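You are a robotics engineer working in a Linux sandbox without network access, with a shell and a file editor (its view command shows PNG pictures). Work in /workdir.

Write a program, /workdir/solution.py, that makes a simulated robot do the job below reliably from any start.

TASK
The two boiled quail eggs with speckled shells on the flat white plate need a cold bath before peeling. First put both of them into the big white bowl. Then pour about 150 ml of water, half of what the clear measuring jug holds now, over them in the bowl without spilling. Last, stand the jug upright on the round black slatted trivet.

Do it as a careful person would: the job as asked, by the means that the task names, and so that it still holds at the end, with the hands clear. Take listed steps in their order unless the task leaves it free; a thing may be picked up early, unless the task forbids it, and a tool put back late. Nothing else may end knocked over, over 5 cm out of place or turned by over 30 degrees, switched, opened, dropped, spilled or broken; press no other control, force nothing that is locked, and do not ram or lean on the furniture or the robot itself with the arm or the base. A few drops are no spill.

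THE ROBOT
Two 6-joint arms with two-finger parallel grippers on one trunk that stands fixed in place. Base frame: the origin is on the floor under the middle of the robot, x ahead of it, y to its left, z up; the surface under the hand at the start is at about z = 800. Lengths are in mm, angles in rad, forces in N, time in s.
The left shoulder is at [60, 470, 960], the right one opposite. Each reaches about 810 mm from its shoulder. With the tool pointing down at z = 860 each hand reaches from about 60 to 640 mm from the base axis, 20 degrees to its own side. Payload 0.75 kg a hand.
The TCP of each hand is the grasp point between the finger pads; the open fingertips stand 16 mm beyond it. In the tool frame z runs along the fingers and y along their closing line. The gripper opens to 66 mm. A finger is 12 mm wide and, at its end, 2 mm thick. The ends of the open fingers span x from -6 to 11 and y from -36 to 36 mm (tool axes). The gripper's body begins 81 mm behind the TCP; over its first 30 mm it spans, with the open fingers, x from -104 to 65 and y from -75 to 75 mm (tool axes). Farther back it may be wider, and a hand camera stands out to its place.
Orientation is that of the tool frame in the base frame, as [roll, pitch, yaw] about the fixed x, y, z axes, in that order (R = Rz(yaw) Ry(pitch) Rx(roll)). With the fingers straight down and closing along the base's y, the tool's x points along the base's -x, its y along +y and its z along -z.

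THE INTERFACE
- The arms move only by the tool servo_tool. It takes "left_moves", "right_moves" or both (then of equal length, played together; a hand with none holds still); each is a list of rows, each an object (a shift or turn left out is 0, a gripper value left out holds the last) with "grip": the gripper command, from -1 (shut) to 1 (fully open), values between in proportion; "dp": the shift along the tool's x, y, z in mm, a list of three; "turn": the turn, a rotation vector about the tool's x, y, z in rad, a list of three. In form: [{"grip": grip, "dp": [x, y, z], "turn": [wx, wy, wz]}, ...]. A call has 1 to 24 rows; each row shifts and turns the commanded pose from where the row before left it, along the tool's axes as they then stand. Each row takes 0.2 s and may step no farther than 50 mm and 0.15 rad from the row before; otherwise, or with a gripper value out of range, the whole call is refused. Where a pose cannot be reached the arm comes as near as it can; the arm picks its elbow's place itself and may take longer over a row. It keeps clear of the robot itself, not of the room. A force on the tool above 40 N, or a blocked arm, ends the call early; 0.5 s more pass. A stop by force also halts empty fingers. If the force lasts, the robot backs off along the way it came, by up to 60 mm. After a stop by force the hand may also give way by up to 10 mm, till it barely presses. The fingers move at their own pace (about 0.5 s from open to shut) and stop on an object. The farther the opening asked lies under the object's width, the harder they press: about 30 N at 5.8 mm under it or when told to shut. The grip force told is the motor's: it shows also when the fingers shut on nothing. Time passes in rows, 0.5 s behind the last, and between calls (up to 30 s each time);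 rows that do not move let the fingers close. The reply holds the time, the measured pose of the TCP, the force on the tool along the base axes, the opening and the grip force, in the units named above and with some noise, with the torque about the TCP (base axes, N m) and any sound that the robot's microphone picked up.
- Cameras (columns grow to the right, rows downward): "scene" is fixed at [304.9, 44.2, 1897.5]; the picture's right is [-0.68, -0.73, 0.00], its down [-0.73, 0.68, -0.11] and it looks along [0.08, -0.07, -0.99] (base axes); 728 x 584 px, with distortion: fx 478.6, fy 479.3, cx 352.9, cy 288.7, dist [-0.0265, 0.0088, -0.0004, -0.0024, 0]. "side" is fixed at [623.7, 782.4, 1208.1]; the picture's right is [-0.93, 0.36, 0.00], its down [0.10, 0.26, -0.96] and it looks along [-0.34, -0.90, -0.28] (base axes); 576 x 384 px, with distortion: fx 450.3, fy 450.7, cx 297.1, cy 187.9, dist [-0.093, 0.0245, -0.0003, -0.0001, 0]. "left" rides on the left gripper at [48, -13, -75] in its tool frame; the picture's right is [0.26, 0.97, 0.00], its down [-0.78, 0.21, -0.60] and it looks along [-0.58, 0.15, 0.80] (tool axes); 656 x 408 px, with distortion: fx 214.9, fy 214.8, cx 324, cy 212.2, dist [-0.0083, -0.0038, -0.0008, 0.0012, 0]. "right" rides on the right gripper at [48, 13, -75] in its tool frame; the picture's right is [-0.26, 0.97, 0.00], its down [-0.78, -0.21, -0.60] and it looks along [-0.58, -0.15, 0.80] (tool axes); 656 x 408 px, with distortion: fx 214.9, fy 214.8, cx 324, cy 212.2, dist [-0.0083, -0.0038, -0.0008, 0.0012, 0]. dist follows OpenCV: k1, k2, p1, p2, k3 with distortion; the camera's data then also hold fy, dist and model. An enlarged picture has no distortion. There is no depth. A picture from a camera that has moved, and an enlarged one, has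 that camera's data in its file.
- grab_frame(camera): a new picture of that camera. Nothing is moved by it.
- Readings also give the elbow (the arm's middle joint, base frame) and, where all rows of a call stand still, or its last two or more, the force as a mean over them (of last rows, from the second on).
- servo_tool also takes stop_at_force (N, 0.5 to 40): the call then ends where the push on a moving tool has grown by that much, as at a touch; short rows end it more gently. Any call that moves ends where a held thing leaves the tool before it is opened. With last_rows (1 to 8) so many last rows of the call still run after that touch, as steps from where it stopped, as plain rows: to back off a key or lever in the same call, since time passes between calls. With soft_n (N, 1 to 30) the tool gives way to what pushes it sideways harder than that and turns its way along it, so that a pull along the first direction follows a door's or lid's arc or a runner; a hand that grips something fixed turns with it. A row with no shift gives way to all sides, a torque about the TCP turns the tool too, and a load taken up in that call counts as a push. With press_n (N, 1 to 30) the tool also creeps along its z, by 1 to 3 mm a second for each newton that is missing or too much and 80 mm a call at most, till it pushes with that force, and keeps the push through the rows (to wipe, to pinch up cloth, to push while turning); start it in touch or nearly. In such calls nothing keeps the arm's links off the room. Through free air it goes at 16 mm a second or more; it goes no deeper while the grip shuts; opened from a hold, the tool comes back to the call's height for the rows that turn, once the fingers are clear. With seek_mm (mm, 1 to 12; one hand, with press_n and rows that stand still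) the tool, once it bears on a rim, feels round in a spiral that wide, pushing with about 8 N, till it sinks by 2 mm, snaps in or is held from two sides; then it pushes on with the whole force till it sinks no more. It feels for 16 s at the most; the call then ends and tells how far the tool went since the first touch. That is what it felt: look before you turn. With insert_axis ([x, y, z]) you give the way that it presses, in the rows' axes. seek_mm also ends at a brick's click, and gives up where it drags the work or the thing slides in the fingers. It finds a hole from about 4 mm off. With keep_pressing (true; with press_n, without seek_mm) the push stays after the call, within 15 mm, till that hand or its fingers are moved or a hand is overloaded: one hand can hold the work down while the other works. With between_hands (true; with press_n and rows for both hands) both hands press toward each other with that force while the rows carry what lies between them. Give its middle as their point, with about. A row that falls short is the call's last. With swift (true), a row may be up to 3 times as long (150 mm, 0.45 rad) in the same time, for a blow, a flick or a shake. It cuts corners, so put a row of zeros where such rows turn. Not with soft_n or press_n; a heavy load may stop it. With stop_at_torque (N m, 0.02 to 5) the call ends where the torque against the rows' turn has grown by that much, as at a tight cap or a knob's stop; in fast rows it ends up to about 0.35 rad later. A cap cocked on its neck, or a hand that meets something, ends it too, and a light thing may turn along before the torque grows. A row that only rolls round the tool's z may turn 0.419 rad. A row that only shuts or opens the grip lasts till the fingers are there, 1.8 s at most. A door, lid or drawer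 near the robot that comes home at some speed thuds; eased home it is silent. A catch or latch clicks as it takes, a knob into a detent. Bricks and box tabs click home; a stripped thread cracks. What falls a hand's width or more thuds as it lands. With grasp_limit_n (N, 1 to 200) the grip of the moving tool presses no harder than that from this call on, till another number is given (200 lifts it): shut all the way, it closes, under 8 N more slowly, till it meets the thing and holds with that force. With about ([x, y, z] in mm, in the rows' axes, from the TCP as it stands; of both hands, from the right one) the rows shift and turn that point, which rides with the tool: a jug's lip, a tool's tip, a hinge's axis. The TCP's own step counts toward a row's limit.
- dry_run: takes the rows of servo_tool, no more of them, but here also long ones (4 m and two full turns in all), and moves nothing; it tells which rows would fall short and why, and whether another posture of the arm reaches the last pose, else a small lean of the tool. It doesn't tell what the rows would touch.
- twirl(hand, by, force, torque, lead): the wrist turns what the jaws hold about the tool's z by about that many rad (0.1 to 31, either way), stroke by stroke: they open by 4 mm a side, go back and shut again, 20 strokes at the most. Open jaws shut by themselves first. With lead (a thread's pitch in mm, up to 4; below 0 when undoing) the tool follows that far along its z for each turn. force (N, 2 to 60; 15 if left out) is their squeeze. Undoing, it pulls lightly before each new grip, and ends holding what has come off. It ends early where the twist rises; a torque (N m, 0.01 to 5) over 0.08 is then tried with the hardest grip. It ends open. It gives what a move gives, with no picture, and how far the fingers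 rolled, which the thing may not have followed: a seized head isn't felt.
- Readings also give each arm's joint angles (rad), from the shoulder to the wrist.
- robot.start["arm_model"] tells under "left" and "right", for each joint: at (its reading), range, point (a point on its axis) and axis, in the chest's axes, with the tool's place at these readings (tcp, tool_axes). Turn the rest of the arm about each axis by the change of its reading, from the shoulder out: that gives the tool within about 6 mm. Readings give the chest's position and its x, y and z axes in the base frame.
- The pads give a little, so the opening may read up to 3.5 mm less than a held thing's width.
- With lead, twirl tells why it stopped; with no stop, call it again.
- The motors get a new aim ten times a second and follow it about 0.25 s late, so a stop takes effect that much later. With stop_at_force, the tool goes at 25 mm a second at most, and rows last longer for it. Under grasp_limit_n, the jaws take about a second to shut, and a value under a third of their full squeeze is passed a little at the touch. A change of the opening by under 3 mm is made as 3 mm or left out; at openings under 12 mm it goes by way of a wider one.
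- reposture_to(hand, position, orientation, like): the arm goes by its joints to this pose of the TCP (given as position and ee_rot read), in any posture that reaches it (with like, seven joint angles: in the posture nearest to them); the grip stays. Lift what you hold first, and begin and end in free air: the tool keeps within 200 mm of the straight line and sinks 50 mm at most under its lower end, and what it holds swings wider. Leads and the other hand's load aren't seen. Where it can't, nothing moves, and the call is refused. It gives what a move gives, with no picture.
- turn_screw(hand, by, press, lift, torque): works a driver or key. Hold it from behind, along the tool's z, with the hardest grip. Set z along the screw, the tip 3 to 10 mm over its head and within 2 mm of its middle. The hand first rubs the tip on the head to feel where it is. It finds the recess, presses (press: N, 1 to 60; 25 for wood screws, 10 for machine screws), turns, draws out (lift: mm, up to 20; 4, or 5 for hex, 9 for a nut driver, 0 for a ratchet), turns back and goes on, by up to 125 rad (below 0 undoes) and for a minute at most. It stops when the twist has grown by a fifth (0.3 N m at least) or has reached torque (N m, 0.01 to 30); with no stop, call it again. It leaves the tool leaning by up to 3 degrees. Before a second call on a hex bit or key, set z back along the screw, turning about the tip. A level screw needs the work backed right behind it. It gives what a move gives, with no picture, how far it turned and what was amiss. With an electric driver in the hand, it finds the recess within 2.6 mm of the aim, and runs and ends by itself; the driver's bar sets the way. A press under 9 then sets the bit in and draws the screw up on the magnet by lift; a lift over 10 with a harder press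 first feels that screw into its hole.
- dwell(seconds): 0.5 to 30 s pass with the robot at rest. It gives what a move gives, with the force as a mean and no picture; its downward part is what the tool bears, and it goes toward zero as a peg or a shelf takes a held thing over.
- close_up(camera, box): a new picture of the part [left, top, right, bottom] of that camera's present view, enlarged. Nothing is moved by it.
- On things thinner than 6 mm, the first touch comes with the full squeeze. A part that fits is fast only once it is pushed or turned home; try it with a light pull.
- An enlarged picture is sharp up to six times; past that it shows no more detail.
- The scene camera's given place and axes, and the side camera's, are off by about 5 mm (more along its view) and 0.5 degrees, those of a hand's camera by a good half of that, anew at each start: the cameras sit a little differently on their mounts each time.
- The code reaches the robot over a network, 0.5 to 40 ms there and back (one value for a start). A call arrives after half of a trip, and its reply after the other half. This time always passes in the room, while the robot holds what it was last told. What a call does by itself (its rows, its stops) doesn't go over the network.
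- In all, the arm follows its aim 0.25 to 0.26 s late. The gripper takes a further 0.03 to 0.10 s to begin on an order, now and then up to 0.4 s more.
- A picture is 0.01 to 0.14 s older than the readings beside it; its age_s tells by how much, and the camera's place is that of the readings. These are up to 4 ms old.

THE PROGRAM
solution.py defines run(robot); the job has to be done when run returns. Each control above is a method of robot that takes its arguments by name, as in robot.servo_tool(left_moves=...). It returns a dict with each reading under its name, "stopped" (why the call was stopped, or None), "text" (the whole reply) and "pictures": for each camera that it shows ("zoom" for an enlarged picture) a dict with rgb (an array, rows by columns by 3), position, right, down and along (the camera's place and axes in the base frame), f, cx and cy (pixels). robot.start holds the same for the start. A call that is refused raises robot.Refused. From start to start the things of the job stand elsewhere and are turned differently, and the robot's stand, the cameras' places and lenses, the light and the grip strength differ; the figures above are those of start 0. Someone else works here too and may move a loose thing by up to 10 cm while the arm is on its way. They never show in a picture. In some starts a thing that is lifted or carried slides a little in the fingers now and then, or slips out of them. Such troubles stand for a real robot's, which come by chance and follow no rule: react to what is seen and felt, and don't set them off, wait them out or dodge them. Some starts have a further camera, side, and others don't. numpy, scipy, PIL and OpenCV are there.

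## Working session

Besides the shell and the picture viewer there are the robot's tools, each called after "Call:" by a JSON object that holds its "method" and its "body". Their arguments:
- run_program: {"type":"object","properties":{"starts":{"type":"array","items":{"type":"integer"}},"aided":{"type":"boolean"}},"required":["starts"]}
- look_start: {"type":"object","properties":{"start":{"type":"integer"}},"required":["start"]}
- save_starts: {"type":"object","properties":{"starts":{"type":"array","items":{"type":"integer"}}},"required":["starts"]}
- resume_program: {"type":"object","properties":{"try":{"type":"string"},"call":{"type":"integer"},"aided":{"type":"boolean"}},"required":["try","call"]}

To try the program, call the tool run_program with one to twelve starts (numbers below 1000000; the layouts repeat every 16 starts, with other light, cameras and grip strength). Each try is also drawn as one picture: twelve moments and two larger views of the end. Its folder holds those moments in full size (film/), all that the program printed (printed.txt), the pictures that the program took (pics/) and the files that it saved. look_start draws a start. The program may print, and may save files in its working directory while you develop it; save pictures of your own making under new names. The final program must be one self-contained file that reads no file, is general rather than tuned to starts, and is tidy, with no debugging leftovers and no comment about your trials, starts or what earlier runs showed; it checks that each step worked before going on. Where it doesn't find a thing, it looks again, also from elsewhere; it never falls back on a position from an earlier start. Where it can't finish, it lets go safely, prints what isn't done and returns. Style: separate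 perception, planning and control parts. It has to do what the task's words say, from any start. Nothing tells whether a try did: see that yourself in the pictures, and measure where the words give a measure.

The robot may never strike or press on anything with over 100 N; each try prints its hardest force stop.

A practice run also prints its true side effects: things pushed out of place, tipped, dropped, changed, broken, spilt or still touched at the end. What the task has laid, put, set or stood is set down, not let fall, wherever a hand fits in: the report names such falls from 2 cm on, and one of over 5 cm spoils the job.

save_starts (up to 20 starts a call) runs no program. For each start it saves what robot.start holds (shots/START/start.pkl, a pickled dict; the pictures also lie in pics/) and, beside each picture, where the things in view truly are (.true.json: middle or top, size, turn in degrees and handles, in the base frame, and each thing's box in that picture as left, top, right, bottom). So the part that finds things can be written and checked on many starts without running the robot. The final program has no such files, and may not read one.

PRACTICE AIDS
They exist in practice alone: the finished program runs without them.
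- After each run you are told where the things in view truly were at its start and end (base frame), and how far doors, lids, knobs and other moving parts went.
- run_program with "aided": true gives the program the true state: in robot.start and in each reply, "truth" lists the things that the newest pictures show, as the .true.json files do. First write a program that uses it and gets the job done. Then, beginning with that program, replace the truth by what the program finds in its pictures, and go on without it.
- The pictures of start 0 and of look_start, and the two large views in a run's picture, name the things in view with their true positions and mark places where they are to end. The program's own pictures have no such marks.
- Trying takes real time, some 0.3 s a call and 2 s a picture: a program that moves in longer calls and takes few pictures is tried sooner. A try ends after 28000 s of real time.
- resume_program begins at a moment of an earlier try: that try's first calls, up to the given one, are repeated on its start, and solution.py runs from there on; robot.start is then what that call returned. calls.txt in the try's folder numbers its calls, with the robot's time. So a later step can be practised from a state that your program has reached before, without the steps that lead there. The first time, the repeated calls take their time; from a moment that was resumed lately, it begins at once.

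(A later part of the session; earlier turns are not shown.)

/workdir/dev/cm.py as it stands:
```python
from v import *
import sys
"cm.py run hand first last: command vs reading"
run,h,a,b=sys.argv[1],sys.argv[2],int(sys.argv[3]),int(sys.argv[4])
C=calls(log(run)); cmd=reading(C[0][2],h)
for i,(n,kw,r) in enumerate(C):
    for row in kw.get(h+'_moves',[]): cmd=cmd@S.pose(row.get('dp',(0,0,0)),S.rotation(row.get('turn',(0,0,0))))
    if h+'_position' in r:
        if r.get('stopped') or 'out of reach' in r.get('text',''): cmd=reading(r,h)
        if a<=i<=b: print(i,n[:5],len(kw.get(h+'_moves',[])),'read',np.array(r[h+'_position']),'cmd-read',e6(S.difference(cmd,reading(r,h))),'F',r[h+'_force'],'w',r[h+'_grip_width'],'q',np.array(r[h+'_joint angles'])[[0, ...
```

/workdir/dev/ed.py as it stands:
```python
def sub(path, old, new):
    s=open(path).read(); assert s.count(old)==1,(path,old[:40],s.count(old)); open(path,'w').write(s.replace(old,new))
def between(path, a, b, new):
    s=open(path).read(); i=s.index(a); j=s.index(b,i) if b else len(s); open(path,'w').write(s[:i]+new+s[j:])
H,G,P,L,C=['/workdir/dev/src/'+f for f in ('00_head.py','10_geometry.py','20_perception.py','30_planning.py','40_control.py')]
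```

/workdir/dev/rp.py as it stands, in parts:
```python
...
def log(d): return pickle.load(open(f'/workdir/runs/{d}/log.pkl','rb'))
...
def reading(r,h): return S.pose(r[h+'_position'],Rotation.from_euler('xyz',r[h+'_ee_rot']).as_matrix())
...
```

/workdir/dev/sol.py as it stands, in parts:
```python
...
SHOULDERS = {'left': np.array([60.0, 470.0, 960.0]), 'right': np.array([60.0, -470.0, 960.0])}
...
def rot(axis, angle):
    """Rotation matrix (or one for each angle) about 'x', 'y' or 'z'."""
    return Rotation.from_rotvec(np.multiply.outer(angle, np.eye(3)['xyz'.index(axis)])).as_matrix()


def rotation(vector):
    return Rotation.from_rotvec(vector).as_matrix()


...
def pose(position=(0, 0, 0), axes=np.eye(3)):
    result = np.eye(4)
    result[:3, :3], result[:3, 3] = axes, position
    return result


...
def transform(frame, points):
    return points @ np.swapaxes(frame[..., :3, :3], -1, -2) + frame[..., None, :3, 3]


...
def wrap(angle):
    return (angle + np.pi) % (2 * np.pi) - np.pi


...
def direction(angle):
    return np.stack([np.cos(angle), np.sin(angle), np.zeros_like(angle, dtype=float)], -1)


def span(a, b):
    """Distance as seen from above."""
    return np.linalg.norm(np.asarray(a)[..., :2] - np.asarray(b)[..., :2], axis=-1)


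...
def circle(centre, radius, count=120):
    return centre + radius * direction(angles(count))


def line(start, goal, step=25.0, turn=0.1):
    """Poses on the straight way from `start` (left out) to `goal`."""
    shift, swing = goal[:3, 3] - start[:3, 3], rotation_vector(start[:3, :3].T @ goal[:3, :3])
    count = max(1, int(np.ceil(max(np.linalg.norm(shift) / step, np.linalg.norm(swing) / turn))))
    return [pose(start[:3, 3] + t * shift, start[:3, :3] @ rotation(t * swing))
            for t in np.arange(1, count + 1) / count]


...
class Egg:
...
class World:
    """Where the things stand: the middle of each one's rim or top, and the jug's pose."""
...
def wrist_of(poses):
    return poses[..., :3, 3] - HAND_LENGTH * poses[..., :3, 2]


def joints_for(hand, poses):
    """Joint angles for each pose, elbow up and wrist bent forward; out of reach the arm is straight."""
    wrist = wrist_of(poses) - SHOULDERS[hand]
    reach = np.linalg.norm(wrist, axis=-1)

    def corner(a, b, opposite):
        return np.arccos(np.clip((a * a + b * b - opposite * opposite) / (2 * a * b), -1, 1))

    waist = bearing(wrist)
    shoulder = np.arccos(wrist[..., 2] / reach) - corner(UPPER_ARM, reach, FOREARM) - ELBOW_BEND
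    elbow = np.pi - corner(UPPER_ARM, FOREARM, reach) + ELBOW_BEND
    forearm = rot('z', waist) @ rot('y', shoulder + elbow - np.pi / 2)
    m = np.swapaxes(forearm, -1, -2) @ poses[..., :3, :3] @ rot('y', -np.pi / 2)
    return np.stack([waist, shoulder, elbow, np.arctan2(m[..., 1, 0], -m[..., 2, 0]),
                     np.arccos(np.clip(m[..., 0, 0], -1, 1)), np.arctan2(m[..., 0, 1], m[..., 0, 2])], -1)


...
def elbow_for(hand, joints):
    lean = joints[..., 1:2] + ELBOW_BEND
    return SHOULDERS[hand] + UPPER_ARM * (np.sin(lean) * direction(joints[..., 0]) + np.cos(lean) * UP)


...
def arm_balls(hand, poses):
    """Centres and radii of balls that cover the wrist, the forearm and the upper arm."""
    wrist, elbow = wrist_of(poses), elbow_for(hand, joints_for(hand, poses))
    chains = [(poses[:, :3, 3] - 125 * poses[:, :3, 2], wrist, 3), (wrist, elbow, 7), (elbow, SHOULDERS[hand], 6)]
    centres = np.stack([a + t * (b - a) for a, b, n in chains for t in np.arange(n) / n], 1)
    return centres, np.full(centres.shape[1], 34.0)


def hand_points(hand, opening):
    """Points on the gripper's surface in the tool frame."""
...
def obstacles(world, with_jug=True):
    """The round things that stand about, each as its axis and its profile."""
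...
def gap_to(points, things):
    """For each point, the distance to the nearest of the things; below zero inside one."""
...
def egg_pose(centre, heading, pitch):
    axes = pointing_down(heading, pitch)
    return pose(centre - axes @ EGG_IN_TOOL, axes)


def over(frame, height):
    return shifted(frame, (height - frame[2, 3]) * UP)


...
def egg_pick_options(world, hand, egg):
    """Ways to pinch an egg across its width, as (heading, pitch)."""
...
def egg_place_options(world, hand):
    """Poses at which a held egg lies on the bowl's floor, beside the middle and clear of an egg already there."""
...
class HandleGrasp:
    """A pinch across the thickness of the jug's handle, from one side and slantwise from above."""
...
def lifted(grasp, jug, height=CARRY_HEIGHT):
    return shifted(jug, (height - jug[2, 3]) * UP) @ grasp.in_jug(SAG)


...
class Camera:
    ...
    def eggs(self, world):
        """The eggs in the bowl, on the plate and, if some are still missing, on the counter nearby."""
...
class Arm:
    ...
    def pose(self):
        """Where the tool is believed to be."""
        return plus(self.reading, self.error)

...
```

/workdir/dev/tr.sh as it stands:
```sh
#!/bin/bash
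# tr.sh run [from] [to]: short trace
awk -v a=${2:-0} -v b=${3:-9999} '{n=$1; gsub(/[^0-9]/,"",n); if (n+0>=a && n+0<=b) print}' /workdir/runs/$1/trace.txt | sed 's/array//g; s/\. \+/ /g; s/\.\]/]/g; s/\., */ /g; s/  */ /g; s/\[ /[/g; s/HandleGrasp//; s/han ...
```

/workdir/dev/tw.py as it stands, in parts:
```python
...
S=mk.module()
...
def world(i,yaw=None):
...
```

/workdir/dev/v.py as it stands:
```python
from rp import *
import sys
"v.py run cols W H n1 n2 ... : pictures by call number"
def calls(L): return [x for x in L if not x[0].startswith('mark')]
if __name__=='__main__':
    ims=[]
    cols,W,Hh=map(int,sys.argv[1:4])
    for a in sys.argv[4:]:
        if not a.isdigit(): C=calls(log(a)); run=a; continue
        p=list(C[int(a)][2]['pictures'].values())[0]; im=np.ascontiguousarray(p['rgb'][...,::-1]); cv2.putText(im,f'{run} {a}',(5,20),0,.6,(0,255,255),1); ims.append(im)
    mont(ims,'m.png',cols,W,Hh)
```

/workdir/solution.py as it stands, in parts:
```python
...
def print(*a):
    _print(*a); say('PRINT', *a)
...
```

View /workdir/runs/021_start5/film.png

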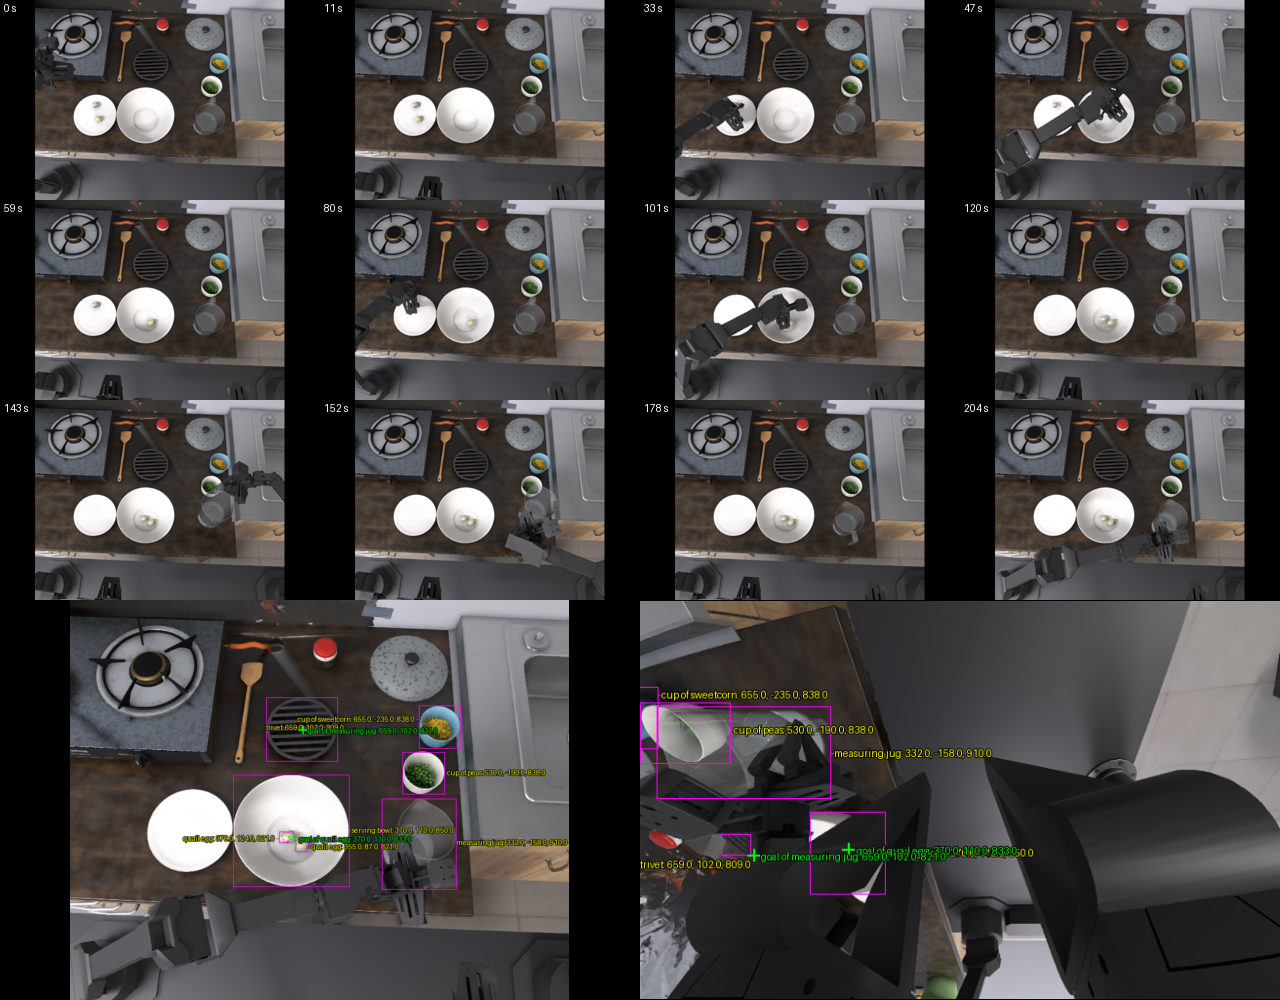

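```bash
cd /workdir/dev; ls -ld --time-style=+%H:%M ../runs/01[2-9]* ../runs/02* | awk '{print $6,$7}' | tr '\n' ' '; ls -l --time-style=+%H:%M ../solution.py; python cm.py 021_start5 left 118 131; python - <<'E'
from v import *
C=calls(log('021_start5')); print(C[129][2]['text'][:1500])
E
```

```text
12:45 ../runs/012_start7 12:47 ../runs/013_start7 12:55 ../runs/014_start7 13:04 ../runs/015_start7 13:55 ../runs/016_start15 14:04 ../runs/017_start15 14:43 ../runs/018_start15 14:58 ../runs/019_start15 15:26 ../runs/020_start15 16:00 ../runs/021_start1 15:41 ../runs/021_start2 16:12 ../runs/021_start3 15:57 ../runs/021_start4 15:45 ../runs/021_start5 15:59 ../runs/021_start7 -rw-r--r-- 1 agent agent 76361 15:30 ../solution.py
118 servo 4 read [ 247.7 -126.5 1011.2] cmd-read [ 0.8 -5.4  3.5] [-1.3  0.5 -0.2] F [-5.9, 17.4, -0.6] w 27.9 q [1.22 0.43 1.4  0.43]
119 servo 5 read [ 249.6 -136.   930.5] cmd-read [-0.5 -0.3 -3. ] [-0.5  1.   0.1] F [1.4, -2.6, 5.5] w 27.9 q [1.22 0.55 1.49 0.21]
120 servo 1 read [ 250.3 -133.3  926. ] cmd-read [-2.   0.3 -3.1] [-0.2  1.   0.2] F [-0.8, 1.8, 3.1] w 27.9 q [1.22 0.55 1.51 0.21]
122 servo 3 read [ 253.6 -144.9  906.6] cmd-read [-2.7 -4.7  3.5] [-0.9  0.7 -0.3] F [-7.4, 16.2, 3.6] w 27.9 q [1.22 0.62 1.45 0.21]
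123 servo 3 read [ 254.6 -165.1  897.6] cmd-read [-2.2 -4.6  4.5] [-1.2  0.9 -0.3] F [-7.2, 17.6, 3.6] w 27.9 q [1.23 0.7  1.34 0.23]
124 servo 3 read [ 257.2 -181.9  892.1] cmd-read [-2.3 -4.9 -1.3] [-0.6  1.4  0.2] F [-7.0, 18.4, 5.4] w 27.9 q [1.24 0.76 1.24 0.25]
125 servo 1 read [ 257.4 -184.1  892.5] cmd-read [-2.6 -3.  -5.9] [-0.4  1.4  0.3] F [-8.9, 20.9, 7.2] w 27.9 q [1.24 0.77 1.23 0.26]
126 servo 1 read [ 258.3 -184.1  892.1] cmd-read [-3.5 -3.  -5.5] [-0.3  1.7  0.7] F [-3.9, 8.9, 9.3] w 9.6 q [1.23 0.77 1.23 0.26]
127 dwell 0 read [ 258.3 -184.2  892.1] cmd-read [-3.5 -2.9 -5.5] [-0.3  1.7  0.7] F [-4.1, 8.9, 9.2] w 9.6 q [1.23 0.77 1.23 0.26]
128 servo 8 read [ 256.6 -176.3  892. ] cmd-read [ 0.5 -6.  41.8] [-4.1 -0.9 -0.2] F [-1.2, -0.8, -11.8] w 9.6 q [1.26 0.75 1.21 0.34]
129 servo 8 read [ 256.6 -181.7  923.5] cmd-read [0. 0. 0.] [0. 0. 0.] F [2.6, -5.8, 1.0] w 9.6 q [1.26 0.74 1.09 0.5 ]
130 servo 2 read [ 255.9 -178.9  929.5] cmd-read [ 0.7 -2.8 26.1] [-2.3 -1.  -0.2] F [-3.6, 9.8, -11.8] w 9.6 q [1.26 0.74 1.05 0.58]
131 servo 1 read [ 254.7 -176.4  935. ] cmd-read [ 1.2 -2.5 23. ] [-1.9 -0.8 -0.1] F [-3.1, 12.4, -10.8] w 9.6 q [1.26 0.74 1.02 0.65]
time: 202.3
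left_position: [256.6, -181.7, 923.5]
left_ee_rot: [2.993, 0.801, 1.585]
left_force: [2.6, -5.8, 1.0]
left_wrist_torque: [0.27, 0.38, -0.09]
left_grip_width: 9.6
left_gripper_force: 28.1
left_joint angles: [1.257, 0.745, 0.0, 1.094, 0.145, 0.499, -0.337]
left_elbow: [136.0, 235.1, 1140.2]
right_position: [34.1, -178.4, 1121.8]
right_ee_rot: [-3.126, -0.028, -1.491]
right_force: [0.3, 5.3, 4.8]
right_wrist_torque: [-0.34, -0.01, 0.0]
right_grip_width: 27.6
right_gripper_force: 0.0
right_joint angles: [1.669, -0.185, 0.0, 1.569, -0.016, 1.785, 0.014]
right_elbow: [59.9, -466.0, 1266.0]
left joints allow a turn about the tool's z of: [2.618, -3.316]
chest position: [-0.1, -0.0, 960.0]
chest axes: [[1.0, 0.0, -0.0001], [0.0, 1.0, 0.0], [0.0001, 0.0, 1.0]]
stops so far: 1, the hardest at 40 N
stopped in row 8 (left hand): the force on the tool passed its limit at 40 N (the readings are from after the stop); the commanded pose is now the measured one
```

```bash
cd /workdir/dev; ./tr.sh 021_start3 55 260 | grep -v "water\|reach\|content" | head -50
```

```text
[67] SURVEY bowl [420 17 898] plate [432 258 818] trivet [674 -71 818] jug [386 -298 800] -135 eggs [([442 -9]), ([421 24])] cups 3
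[67] PLAN 1.70 ('right', side=1, pitch=0.87, skew=0.0, flip=False) pour -30 rest [674 -71 818] -10 h 873.0
[71] error right [-0.4 14.7 -2.2] [0 -1.7 -1.4] at [365 -131 1075]
[75] error right [-0.9 14.7 1.2] [-0.2 -2.1 -1.5] at [418 -198 934]
[80] closed 9.9
[133] follow_up False | jug off [4 -5 -4] tilt true 5 bel 2.7 dyaw 0
[137] follow_up False | jug off [2 -6 -8] tilt true 3 bel 0.4 dyaw 0
[139] before [-0.9 14.7 1.2] [-0.2 -2.1 -1.5]
[140] held [4.2 14.2 1.2] [-0.2 -2.1 -1.5] | jug off [-3 -6 -9] tilt true 3 bel 0.5 dyaw -0
[148] let go at [676 -69 837] lag [2 3 22] | jug off [-4 -5 -8] tilt true 2 bel 0.8 dyaw 0
[163] error left [-3.1 1.5 -5.2] [-1.9 -1.7 -0.3] at [416 359 1094]
[167] SURVEY bowl [420 17 898] plate [432 258 818] trivet [880 340 818] jug [670 -58 800] -9 eggs [] cups 3
[167] PLAN NONE
[177] error left [-2.9 1.5 -5.2] [-2 -1.7 -0.3] at [414 360 1093]
[181] SURVEY bowl [420 17 898] plate [432 258 818] trivet [737 248 818] jug [670 -60 800] -10 eggs [] cups 3
[181] PLAN NONE
[191] error left [-2.7 1.8 -5.6] [-2.1 -1.4 -0.3] at [414 357 1092]
[195] SURVEY bowl [420 17 898] plate [432 258 818] trivet [874 342 818] jug [670 -58 800] -9 eggs [] cups 3
[195] PLAN NONE
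[205] error left [-3.8 1.4 -5.2] [-1.9 -1.7 -0.1] at [415 355 1092]
[209] SURVEY bowl [420 17 898] plate [432 258 818] trivet [880 343 818] jug [670 -58 800] -9 eggs [] cups 3
[209] PLAN NONE
[219] error left [-2.9 2.2 -5.7] [-2 -1.6 -0.3] at [415 359 1092]
[224] SURVEY bowl [420 17 898] plate [432 258 818] trivet [737 249 818] jug [670 -60 800] -10 eggs [] cups 3
[224] PLAN NONE
[234] error left [-3.2 2.2 -5.2] [-2 -1.7 -0.2] at [416 357 1091]
[238] SURVEY bowl [420 17 898] plate [432 258 818] trivet [883 342 818] jug [670 -60 800] -10 eggs [] cups 3
[238] PLAN NONE
[246] SURVEY bowl [420 17 898] plate [432 258 818] trivet [863 762 818] jug [670 -60 800] -10 eggs [] cups 3
[246] PLAN NONE
[256] error left [-3.7 0.4 -4.7] [-1.8 -1.8 -0.3] at [416 356 1093]
[260] SURVEY bowl [420 17 898] plate [432 258 818] trivet [738 248 818] jug [670 -60 800] -10 eggs [] cups 3
[260] PLAN NONE
```

```bash
cd /workdir/dev; cat > fs.py <<'E'
from v import *
import sys,glob,os
runs=[os.path.basename(r) for p in sys.argv[1:] for r in sorted(glob.glob('../runs/'+p))]
bins=[0,.5,.6,.7,.8,.9,1,1.1,1.2,1.4,1.8,3]
print(' '*14,bins[1:])
for run in runs:
    C=calls(log(run))
    for h in ('left','right'):
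        d=np.array([(r[h+'_joint angles'][3],np.linalg.norm(r[h+'_force'])) for n,kw,r in C if h+'_force' in r])
        print(run.ljust(12),h[0],' '.join(f'{d[(d[:,0]>=a)&(d[:,0]<b),1].max(initial=0):4.0f}' for a,b in zip(bins,bins[1:])))
E
python fs.py '011*' '021*'; python - <<'E'
from tw import *
w,e=world(5); w.jug=S.pose([355,-156,800],S.rot('z',np.radians(15))); g=S.HandleGrasp('left',-1,.96,-.12,False)
for h in (800,835,870,900,935): p=S.lifted(g,w.jug,h); print(h,S.joints_for('left',p).round(2),np.linalg.norm(S.wrist_of(p)-S.SHOULDERS['left']).round())
E
```

```text
               [0.5, 0.6, 0.7, 0.8, 0.9, 1, 1.1, 1.2, 1.4, 1.8, 3]
011_start0   l   29    0    0   32   22   27   11   13   12   15    8
011_start0   r    0    0    0    0   31    6   27   23   19   20   18
011_start15  l   33   34    0   38    0   34   25    1    0   18    9
011_start15  r    0    0    0    0    0    0   28    6   23   21   20
011_start7   l    0   33    0   36   29   32   10   13    0   16    9
011_start7   r    0    0    0    0    0    0    0    0    1   17   16
021_start1   l    0    0    0    0    0    0    0   14   25   21   15
021_start1   r    0    0    0    0    0    0    0    0   21   20   16
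021_start2   l    0    0    1    0    0    0    0    0    0   17    0
021_start2   r   13    0    0   32    8    0    0    0   21   16    0
021_start3   l    0   18    0   32   29    9   12   12   17   19    0
021_start3   r    0    0    0    0    0   25   26   19   15   19    0
021_start4   l    0    0   32   24   33   30   17    9   17   16    0
021_start4   r    0    0    0    0    0    0    0   27   14   22   20
021_start5   l    0    0    0    0    0    0   17   23   24   18   10
021_start5   r    0    0    0    0    0    0    0    0   18   22   15
021_start7   l    0    0    0   31   24   32   29   14    0   17    7
021_start7   r    0    0    0    0   10    0   28   27    1   20   18
800 [-1.24  0.75  1.27 -0.57  0.2   0.75] 520.0
835 [-1.24  0.7   1.25 -0.41  0.27  0.58] 524.0
870 [-1.24  0.66  1.2  -0.31  0.35  0.48] 531.0
900 [-1.24  0.63  1.15 -0.26  0.43  0.42] 538.0
935 [-1.24  0.61  1.07 -0.21  0.52  0.37] 549.0
```

```bash
cd /workdir/dev; cat > sh.py <<'E'
from v import *
import sys,glob,os
runs=[os.path.basename(r) for p in sys.argv[1:] for r in sorted(glob.glob('../runs/'+p))]
rows=[]
for run in runs:
    C=calls(log(run))
    for h in ('left','right'):
        cmd=reading(C[0][2],h)
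        for i,(n,kw,r) in enumerate(C):
            for row in kw.get(h+'_moves',[]): cmd=cmd@S.pose(row.get('dp',(0,0,0)),S.rotation(row.get('turn',(0,0,0))))
            if h+'_moves' not in kw: continue
            rd=reading(r,h)
            if r.get('stopped') or 'out of reach' in r.get('text',''): cmd=rd; continue
            dq=S.joints_for(h,cmd)-S.joints_for(h,rd); q=S.joints_for(h,rd)
            ax=S.direction(q[0]+np.pi/2); arm=(rd[:3,3]-S.SHOULDERS[h])/1000
            tau=(np.cross(arm,r[h+'_force'])+r[h+'_wrist_torque'])@ax
            rows.append((run[4:],h[0],i,dq[1],tau,S.span(rd[:3,3],S.SHOULDERS[h]),r[h+'_grip_width'],q[1],dq[2]))
im=np.full((600,1000,3),255,np.uint8)
for x in np.arange(-.08,.05,.02): cv2.line(im,(int(600+x*7000),0),(int(600+x*7000),600),(200,200,200)); cv2.putText(im,f'{x:.2f}',(int(600+x*7000),590),0,.5,(0,0,0))
for y in range(-8,13,2): cv2.line(im,(0,360-y*30),(1000,360-y*30),(200,200,200)); cv2.putText(im,str(y),(0,360-y*30),0,.5,(0,0,0))
for r in rows: cv2.circle(im,(int(600+r[3]*7000),int(360-r[4]*30)),3,(0,0,255) if 5<r[6]<17 else (255,0,0),-1)
cv2.imwrite('m.png',im)
for r in sorted(rows,key=lambda r:r[3])[:22]: print(r[:3],np.round(r[3:],3))
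E
python sh.py '011*' '021*'
```

```text
('start1', 'l', 123) [ -0.06   7.85 586.88   9.6    0.56  -0.  ]
('start1', 'l', 122) [ -0.06   5.83 581.28   9.3    0.68   0.01]
('start3', 'l', 30) [ -0.06   5.28 606.93  38.1    0.73  -0.01]
('start5', 'l', 128) [ -0.05   7.5  675.54   9.6    0.75  -0.01]
('start3', 'r', 86) [ -0.05   8.65 604.    11.5    0.34  -0.01]
('start1', 'r', 79) [ -0.05   6.89 493.39  10.5    0.3   -0.01]
('start3', 'r', 87) [ -0.05   6.6  601.89  11.2    0.3    0.  ]
('start5', 'r', 82) [ -0.05   6.17 489.36   9.6    0.2   -0.01]
('start1', 'r', 80) [ -0.05   6.28 503.4   10.8    0.13  -0.02]
('start1', 'r', 102) [ -0.05   2.32 511.95  27.9    0.49   0.  ]
('start3', 'l', 50) [ -0.04   3.65 472.5   25.4    0.43  -0.01]
('start2', 'r', 20) [ -0.04   5.01 671.22  23.5    0.99   0.02]
('start3', 'l', 32) [ -0.04  -0.48 300.56  38.1   -0.16  -0.  ]
('start3', 'l', 345) [ -0.04  -0.15 298.27  66.    -0.16   0.  ]
('start15', 'l', 50) [ -0.04  -2.16 587.71  26.     0.72   0.02]
('start1', 'r', 101) [ -0.04   1.89 523.32  27.9    0.57  -0.  ]
('start15', 'l', 49) [ -0.04  -2.75 589.77  26.     0.74   0.02]
('start3', 'l', 2) [ -0.04   0.22 297.03  66.    -0.16   0.  ]
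('start1', 'r', 103) [ -0.04   4.03 508.77  27.9    0.41  -0.02]
('start5', 'r', 108) [ -0.04   2.94 376.31  27.6    0.56  -0.01]
('start3', 'l', 62) [ -0.04  -0.38 297.46  38.4   -0.16   0.  ]
('start0', 'r', 147) [ -0.04   2.37 618.91  38.1    0.67   0.02]
```

View /workdir/dev/m.png

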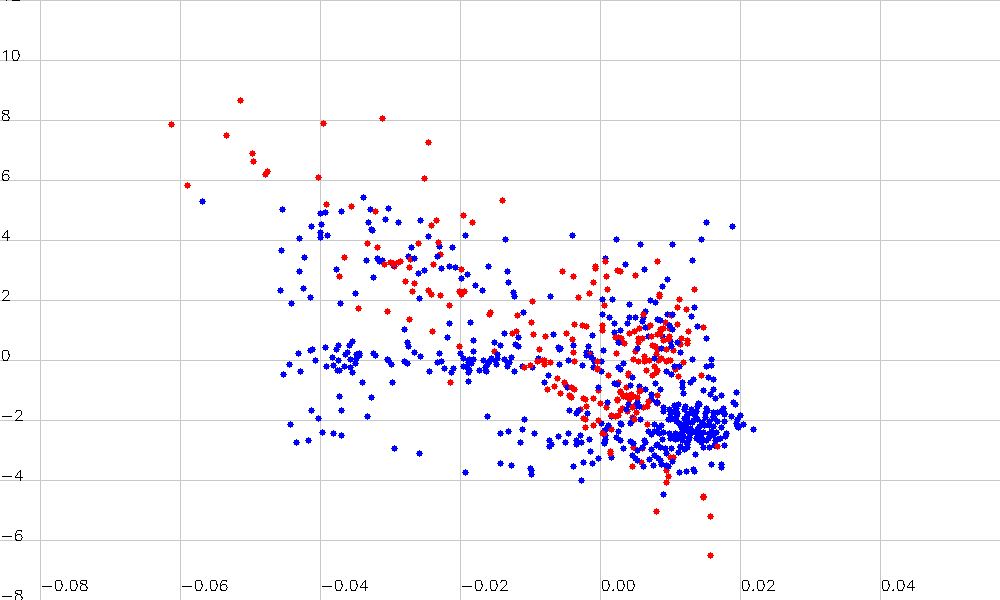

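```bash
cd /workdir/dev; python - <<'E'
from v import *
C=calls(log('021_start5')); h='left'; cmd=reading(C[0][2],h)
for i,(n,kw,r) in enumerate(C[:130]):
    for row in kw.get(h+'_moves',[]):
        cmd=cmd@S.pose(row.get('dp',(0,0,0)),S.rotation(row.get('turn',(0,0,0))))
        if i==129: print('  cmd',cmd[:3,3].round(),S.joints_for(h,cmd))
    if i>=127: print(i,r['time'],'cmd',S.joints_for(h,cmd),'read',S.joints_for(h,reading(r,h)))
print(C[0][2]['arm_model']['left'])
E
./tr.sh 021_start1 75 82;  ./tr.sh 021_start1 118 128; ./tr.sh 021_start3 80 90
```

```text
127 198.2 cmd [-1.24  0.78  1.22 -0.62  0.26  0.76] read [-1.23  0.77  1.23 -0.6   0.26  0.76]
128 200.3 cmd [-1.26  0.7   1.2  -0.22  0.33  0.44] read [-1.26  0.75  1.21 -0.19  0.34  0.42]
  cmd [ 257. -183.  948.] [-1.26  0.68  1.19 -0.21  0.35  0.43]
  cmd [ 257. -184.  962.] [-1.26  0.67  1.17 -0.19  0.38  0.41]
  cmd [ 257. -184.  977.] [-1.26  0.65  1.15 -0.18  0.4   0.4 ]
  cmd [ 257. -185.  991.] [-1.26  0.64  1.13 -0.17  0.43  0.39]
  cmd [ 257. -185. 1005.] [-1.26  0.63  1.1  -0.16  0.46  0.37]
  cmd [ 257. -186. 1019.] [-1.26  0.62  1.07 -0.15  0.49  0.36]
  cmd [ 258. -187. 1034.] [-1.26  0.61  1.04 -0.15  0.52  0.35]
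  cmd [ 258. -187. 1048.] [-1.26  0.61  1.   -0.14  0.55  0.34]
129 202.3 cmd [-1.26  0.61  1.   -0.14  0.55  0.34] read [-1.26  0.74  1.1  -0.14  0.5   0.33]
{'at': [0.17453, 0.01536, 0.0, 1.39522, -0.00209, 1.74166, 0.17209], 'range': [[-3.05433, 3.05433], [-1.81514, 1.22173], [0.0, 0.0], [0.03491, 3.10669], [-3.05433, 3.05433], [-1.8326, 2.19911], [-3.05433, 3.05433]], 'point': [[60.0, 470.0, -48.0], [60.0, 470.0, 0.0], [60.0, 470.0, 0.0], [123.2, 458.9, 299.0], [317.6, 424.6, 331.0], [414.8, 407.4, 346.9], [413.8, 407.8, 242.2]], 'axis': [[0.0, 0.0, -1.0], [0.1737, 0.9848, 0.0], [0.0, 0.0, 0.0], [0.1737, 0.9848, 0.0], [-0.9722, 0.1715, -0.1596], [0.1734, 0.9849, 0.0021], [0.0101, -0.0039, 0.9999]], 'slides': [False, False, False, False, False, False, False], 'tcp': [412.9, 408.2, 147.2], 'tool_axes': [[-1.0, 0.0014, 0.0093], [0.0015, 1.0, 0.0039], [-0.0093, 0.0039, -0.9999]]}
[76] reach [314 -36 889] miss [0.8 -0.7 -0.7] [0.1 0.1 -0.4] lag [1 3 2] w 27.9
[78] closed 9.9
[79] reach [314 -36 924] miss [0.2 6.6 17.2] [2.5 -1.6 0.9] lag [0 5 26] w 10.5
[80] reach [314 -36 1024] miss [-1 -4.4 4.6] [0.6 -0.4 0.3] lag [-1 2 26] w 10.8
[82] follow_up False | jug off [14 -1 -3] tilt true 3 bel 0.7 dyaw 2
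[119] reach [359 -18 889] miss [0.9 0.6 -0.2] [-0 -0.1 0 ] lag [1 -2 -2] w 29.1
[121] closed 9.0
[122] reach [359 -18 924] miss [0.4 -1.3 17.5] [-4.1 -1 0.3] lag [0 -1 26] w 9.3
[123] reach [359 -18 1024] miss [-1.8 3.9 10.2] [-1.5 -0.2 0.1] lag [-1 2 26] w 9.6
[126] water 0 | jug off [-0 -4 -6] tilt true 4 bel 2.5 dyaw 1 
[80] closed 9.9
[81] reach [452 -229 924] miss [2.8 1.2 9.1] [0.5 -1.3 0.9] lag [2 1 19] w 11.5
[82] reach [452 -229 1024] miss [-2.2 -3.1 3.6] [-0.1 -0.5 -0 ] lag [0 -2 22] w 11.5
[85] water 0 | jug off [4 -2 -13] tilt true 8 bel 1.6 dyaw 2
[89] water 0 | jug off [-0 -6 -8] tilt true 54 bel 51.7 dyaw -3
```

```bash
cd /workdir/dev; python - <<'E'
from ed import *
sub('sh.py',"            rows.append((run[4:],h[0],i,dq[1],tau,","""            sh=S.SHOULDERS[h]; out=S.direction(q[0]); el=(S.elbow_for(h,q)-sh)@out; wr=(S.wrist_of(rd)-sh)@out; tc=(rd[:3,3]-sh)@out
            M=9.81e-3*(.79*.74*el+.74*(el+.63*(wr-el))+.115*(wr+.23*(tc-wr))+.65*(wr+.55*(tc-wr)))
            rows.append((run[4:],h[0],i,dq[1],tau+M,M,""")
sub('sh.py',"5<r[6]<17","5<r[7]<17")
sub('sh.py',"360-y*30),(1000,360-y*30)","560-y*30),(1000,560-y*30)"); sub('sh.py',"(0,360-y*30),0","(0,560-y*30),0"); sub('sh.py',"range(-8,13,2)","range(0,19,2)"); sub('sh.py',"360-r[4]*30","560-r[4]*30")
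sub('sh.py',"key=lambda r:r[3])[:22]","key=lambda r:-r[4])[:24]")
E
python sh.py '011*' '021*' '01[45]*'
```

```text
('start5', 'l', 130) [ -0.03  17.16   9.12 677.83   9.6    0.74  -0.01]
('start5', 'l', 128) [ -0.05  16.51   9.01 675.54   9.6    0.75  -0.01]
('start5', 'l', 131) [ -0.03  16.39   9.13 675.09   9.6    0.74  -0.02]
('start3', 'r', 86) [ -0.05  16.03   7.38 604.    11.5    0.34  -0.01]
('start1', 'l', 123) [ -0.06  15.96   8.11 586.88   9.6    0.56  -0.  ]
('start2', 'r', 20) [ -0.04  14.77   9.76 671.22  23.5    0.99   0.02]
('start3', 'l', 30) [ -0.06  14.12   8.84 606.93  38.1    0.73  -0.01]
('start1', 'l', 122) [ -0.06  14.11   8.29 581.28   9.3    0.68   0.01]
('start3', 'r', 143) [ -0.03  14.11   9.14 652.44   9.9    0.8   -0.01]
('start3', 'l', 60) [ -0.04  14.07   9.18 555.26  38.4    0.93  -0.03]
('start7', 'r', 82) [ -0.04  13.95   6.05 531.64   9.7    0.13  -0.02]
('start4', 'l', 29) [ -0.04  13.95   9.   622.92  38.6    0.75  -0.01]
('start7', 'l', 27) [ -0.03  13.89   8.87 618.82  37.7    0.72  -0.02]
('start3', 'r', 87) [ -0.05  13.79   7.19 601.89  11.2    0.3    0.  ]
('start15', 'l', 54) [ -0.03  13.63   8.97 589.99  38.     0.79  -0.01]
('start15', 'r', 140) [ -0.03  13.52   8.12 616.    38.4    0.55  -0.02]
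('start3', 'l', 61) [ -0.03  13.5    9.13 546.04  38.4    0.92  -0.02]
('start3', 'r', 84) [ -0.03  13.38   7.33 595.08  11.5    0.35  -0.01]
('start0', 'l', 28) [ -0.04  13.38   8.88 619.99  38.1    0.72   0.  ]
('start0', 'r', 148) [ -0.04  13.37   8.44 615.59  38.1    0.61  -0.01]
('start15', 'l', 47) [  0.01  13.29   8.72 584.57  26.     0.74  -0.02]
('start7', 'l', 59) [ -0.03  13.29   8.6  577.39  37.9    0.68  -0.02]
('start7', 'l', 48) [  0.02  13.26   8.81 593.86  25.9    0.76  -0.02]
('start4', 'l', 58) [ -0.03  13.24   8.65 578.25  38.4    0.69  -0.02]
```

```bash
cd /workdir/dev; cat > e1.py <<'E'
from v import *
from sol import *
import sys
def worlds(run):
    for n,kw,r in log(run):
        if n=='mark:survey':
            w=dict(kw['world']); w['eggs']=[Egg(**e) for e in w['eggs']]; yield World(**w)
if __name__=='__main__':
    W=list(worlds('021_start2'))
    for w in W[:2]:
        print(w.eggs)
        for h in SHOULDERS:
            print(h,'place',[round(c,2) for c,_ in egg_place_options(w,h)[:2]],'pick',[[(round(c,2),np.round(o,2)) for c,o in egg_pick_options(w,h,e)[:2]] for e in w.eggs])
    e=W[1].eggs[1]
    for pitch in (0,.15,.25,.35,.5,.65):
      for skew in (-.6,0,.6):
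        low=egg_pose(e.centre,wrap(2*(e.yaw-1))/2+1+skew,pitch); high=over(low,950); poses=np.array([high,*line(high,low,40)]); pts=hand_points('right',44); tips=pts[:,2]>-1
        b,r=arm_balls('right',poses)
        print(pitch,skew,'reach',np.linalg.norm(wrist_of(poses)-SHOULDERS['right'],axis=1)[[0,-1]].round(),'q',joints_for('right',low),'gap',gap_to(transform(poses,pts[~tips]),obstacles(w)).min().round(),(gap_to(b,obstacles(w))-r).min().round())
E
python e1.py; cat t7.py
```

```text
[Egg(centre=array([404.41,  76.42, 819.  ]), yaw=np.float64(0.8776423706975442)), Egg(centre=array([342.15, 123.93, 819.  ]), yaw=np.float64(1.0367691477667904))]
left place [] pick [[(np.float64(0.01), array([0.88, 0.  ])), (np.float64(0.02), array([4.02, 0.  ]))], [(np.float64(0.05), array([4.18, 0.  ])), (np.float64(0.05), array([1.04, 0.  ]))]]
right place [np.float64(0.2), np.float64(0.2)] pick [[], [(np.float64(2.46), array([1.04, 0.5 ])), (np.float64(2.53), array([1.34, 0.5 ]))]]
[Egg(centre=array([ 364.48, -166.28,  821.  ]), yaw=np.float64(1.050740207924772)), Egg(centre=array([398.49,  79.91, 819.  ]), yaw=np.float64(0.896287348828643))]
left place [] pick [[], [(0, array([0.9, 0. ])), (np.float64(0.0), array([4.04, 0.  ]))]]
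right place [np.float64(0.21), np.float64(0.37)] pick [[(np.float64(0.36), array([1.05, 0.  ])), (np.float64(0.44), array([4.49, 0.  ]))], []]
0 -0.6 reach [674. 651.] q [1.02 1.27 0.2  0.   1.67 0.72] gap 26.0 inf
0 0 reach [675. 651.] q [1.02 1.27 0.2  0.   1.67 0.12] gap 35.0 inf
0 0.6 reach [675. 651.] q [ 1.02  1.27  0.2  -0.    1.67 -0.48] gap 34.0 inf
0.15 -0.6 reach [652. 628.] q [ 1.05  1.27  0.2  -0.1   1.57  0.75] gap 18.0 inf
0.15 0 reach [645. 620.] q [ 1.02  1.27  0.2  -0.02  1.53  0.13] gap 31.0 76.0
0.15 0.6 reach [648. 623.] q [ 1.    1.27  0.2   0.07  1.54 -0.5 ] gap 21.0 62.0
0.25 -0.6 reach [636. 613.] q [ 1.07  1.27  0.2  -0.17  1.49  0.77] gap 12.0 inf
0.25 0 reach [624. 600.] q [ 1.03  1.13  0.48 -0.03  1.28  0.14] gap 21.0 53.0
0.25 0.6 reach [629. 605.] q [ 0.98  1.23  0.29  0.12  1.41 -0.52] gap 13.0 49.0
0.35 -0.6 reach [621. 598.] q [ 1.1   1.12  0.52 -0.26  1.26  0.85] gap 7.0 inf
0.35 0 reach [604. 579.] q [ 1.03  0.98  0.79 -0.06  1.02  0.16] gap 12.0 43.0
0.35 0.6 reach [611. 587.] q [ 0.96  1.03  0.69  0.19  1.12 -0.59] gap 6.0 37.0
0.5 -0.6 reach [599. 577.] q [ 1.13  1.    0.81 -0.43  1.03  1.  ] gap 4.0 54.0
0.5 0 reach [573. 550.] q [ 1.04  0.87  1.06 -0.11  0.72  0.21] gap -0.0 26.0
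0.5 0.6 reach [584. 562.] q [ 0.94  0.92  0.96  0.34  0.86 -0.73] gap -3.0 18.0
0.65 -0.6 reach [578. 559.] q [ 1.17  0.94  0.99 -0.65  0.87  1.21] gap 2.0 48.0
0.65 0 reach [543. 523.] q [ 1.05  0.8   1.25 -0.21  0.45  0.31] gap -3.0 10.0
0.65 0.6 reach [558. 539.] q [ 0.91  0.86  1.15  0.58  0.66 -0.96] gap -9.0 -1.0
from tw import *
import time
np.set_printoptions(precision=2,suppress=True,linewidth=200)
for i in range(16):
    w,eye=world(i); t=time.time(); r=S.plan_egg(w)
    if r is None: print(i,None,len(w.eggs)); continue
    c,low=S.egg_place_options(w,r[0])[0]
    print(i,r[0],np.array(r[2]),round(S.egg_pick_options(w,r[0],r[1])[0][0],2),'place',round(c,2),low[:3,3]-w.bowl,low[:3,2],round(time.time()-t,1))
```

```bash
cd /workdir/dev; python - <<'E'
from v import *
C=calls(log('021_start3'))
print([(i,n[:4],kw.get('camera')) for i,(n,kw,r) in enumerate(C) if 150<i<168])
E
python v.py 3 560 450 021_start3 154 155 156 157 158 165
```

```text
[(151, 'serv', None), (152, 'serv', None), (153, 'serv', None), (154, 'grab', 'scene'), (155, 'clos', 'scene'), (156, 'clos', 'scene'), (157, 'clos', 'scene'), (158, 'grab', 'scene'), (159, 'clos', 'scene'), (160, 'clos', 'scene'), (161, 'serv', None), (162, 'serv', None), (163, 'grab', 'left'), (164, 'grab', 'left'), (165, 'clos', 'left'), (166, 'serv', None), (167, 'clos', 'scene')]
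```

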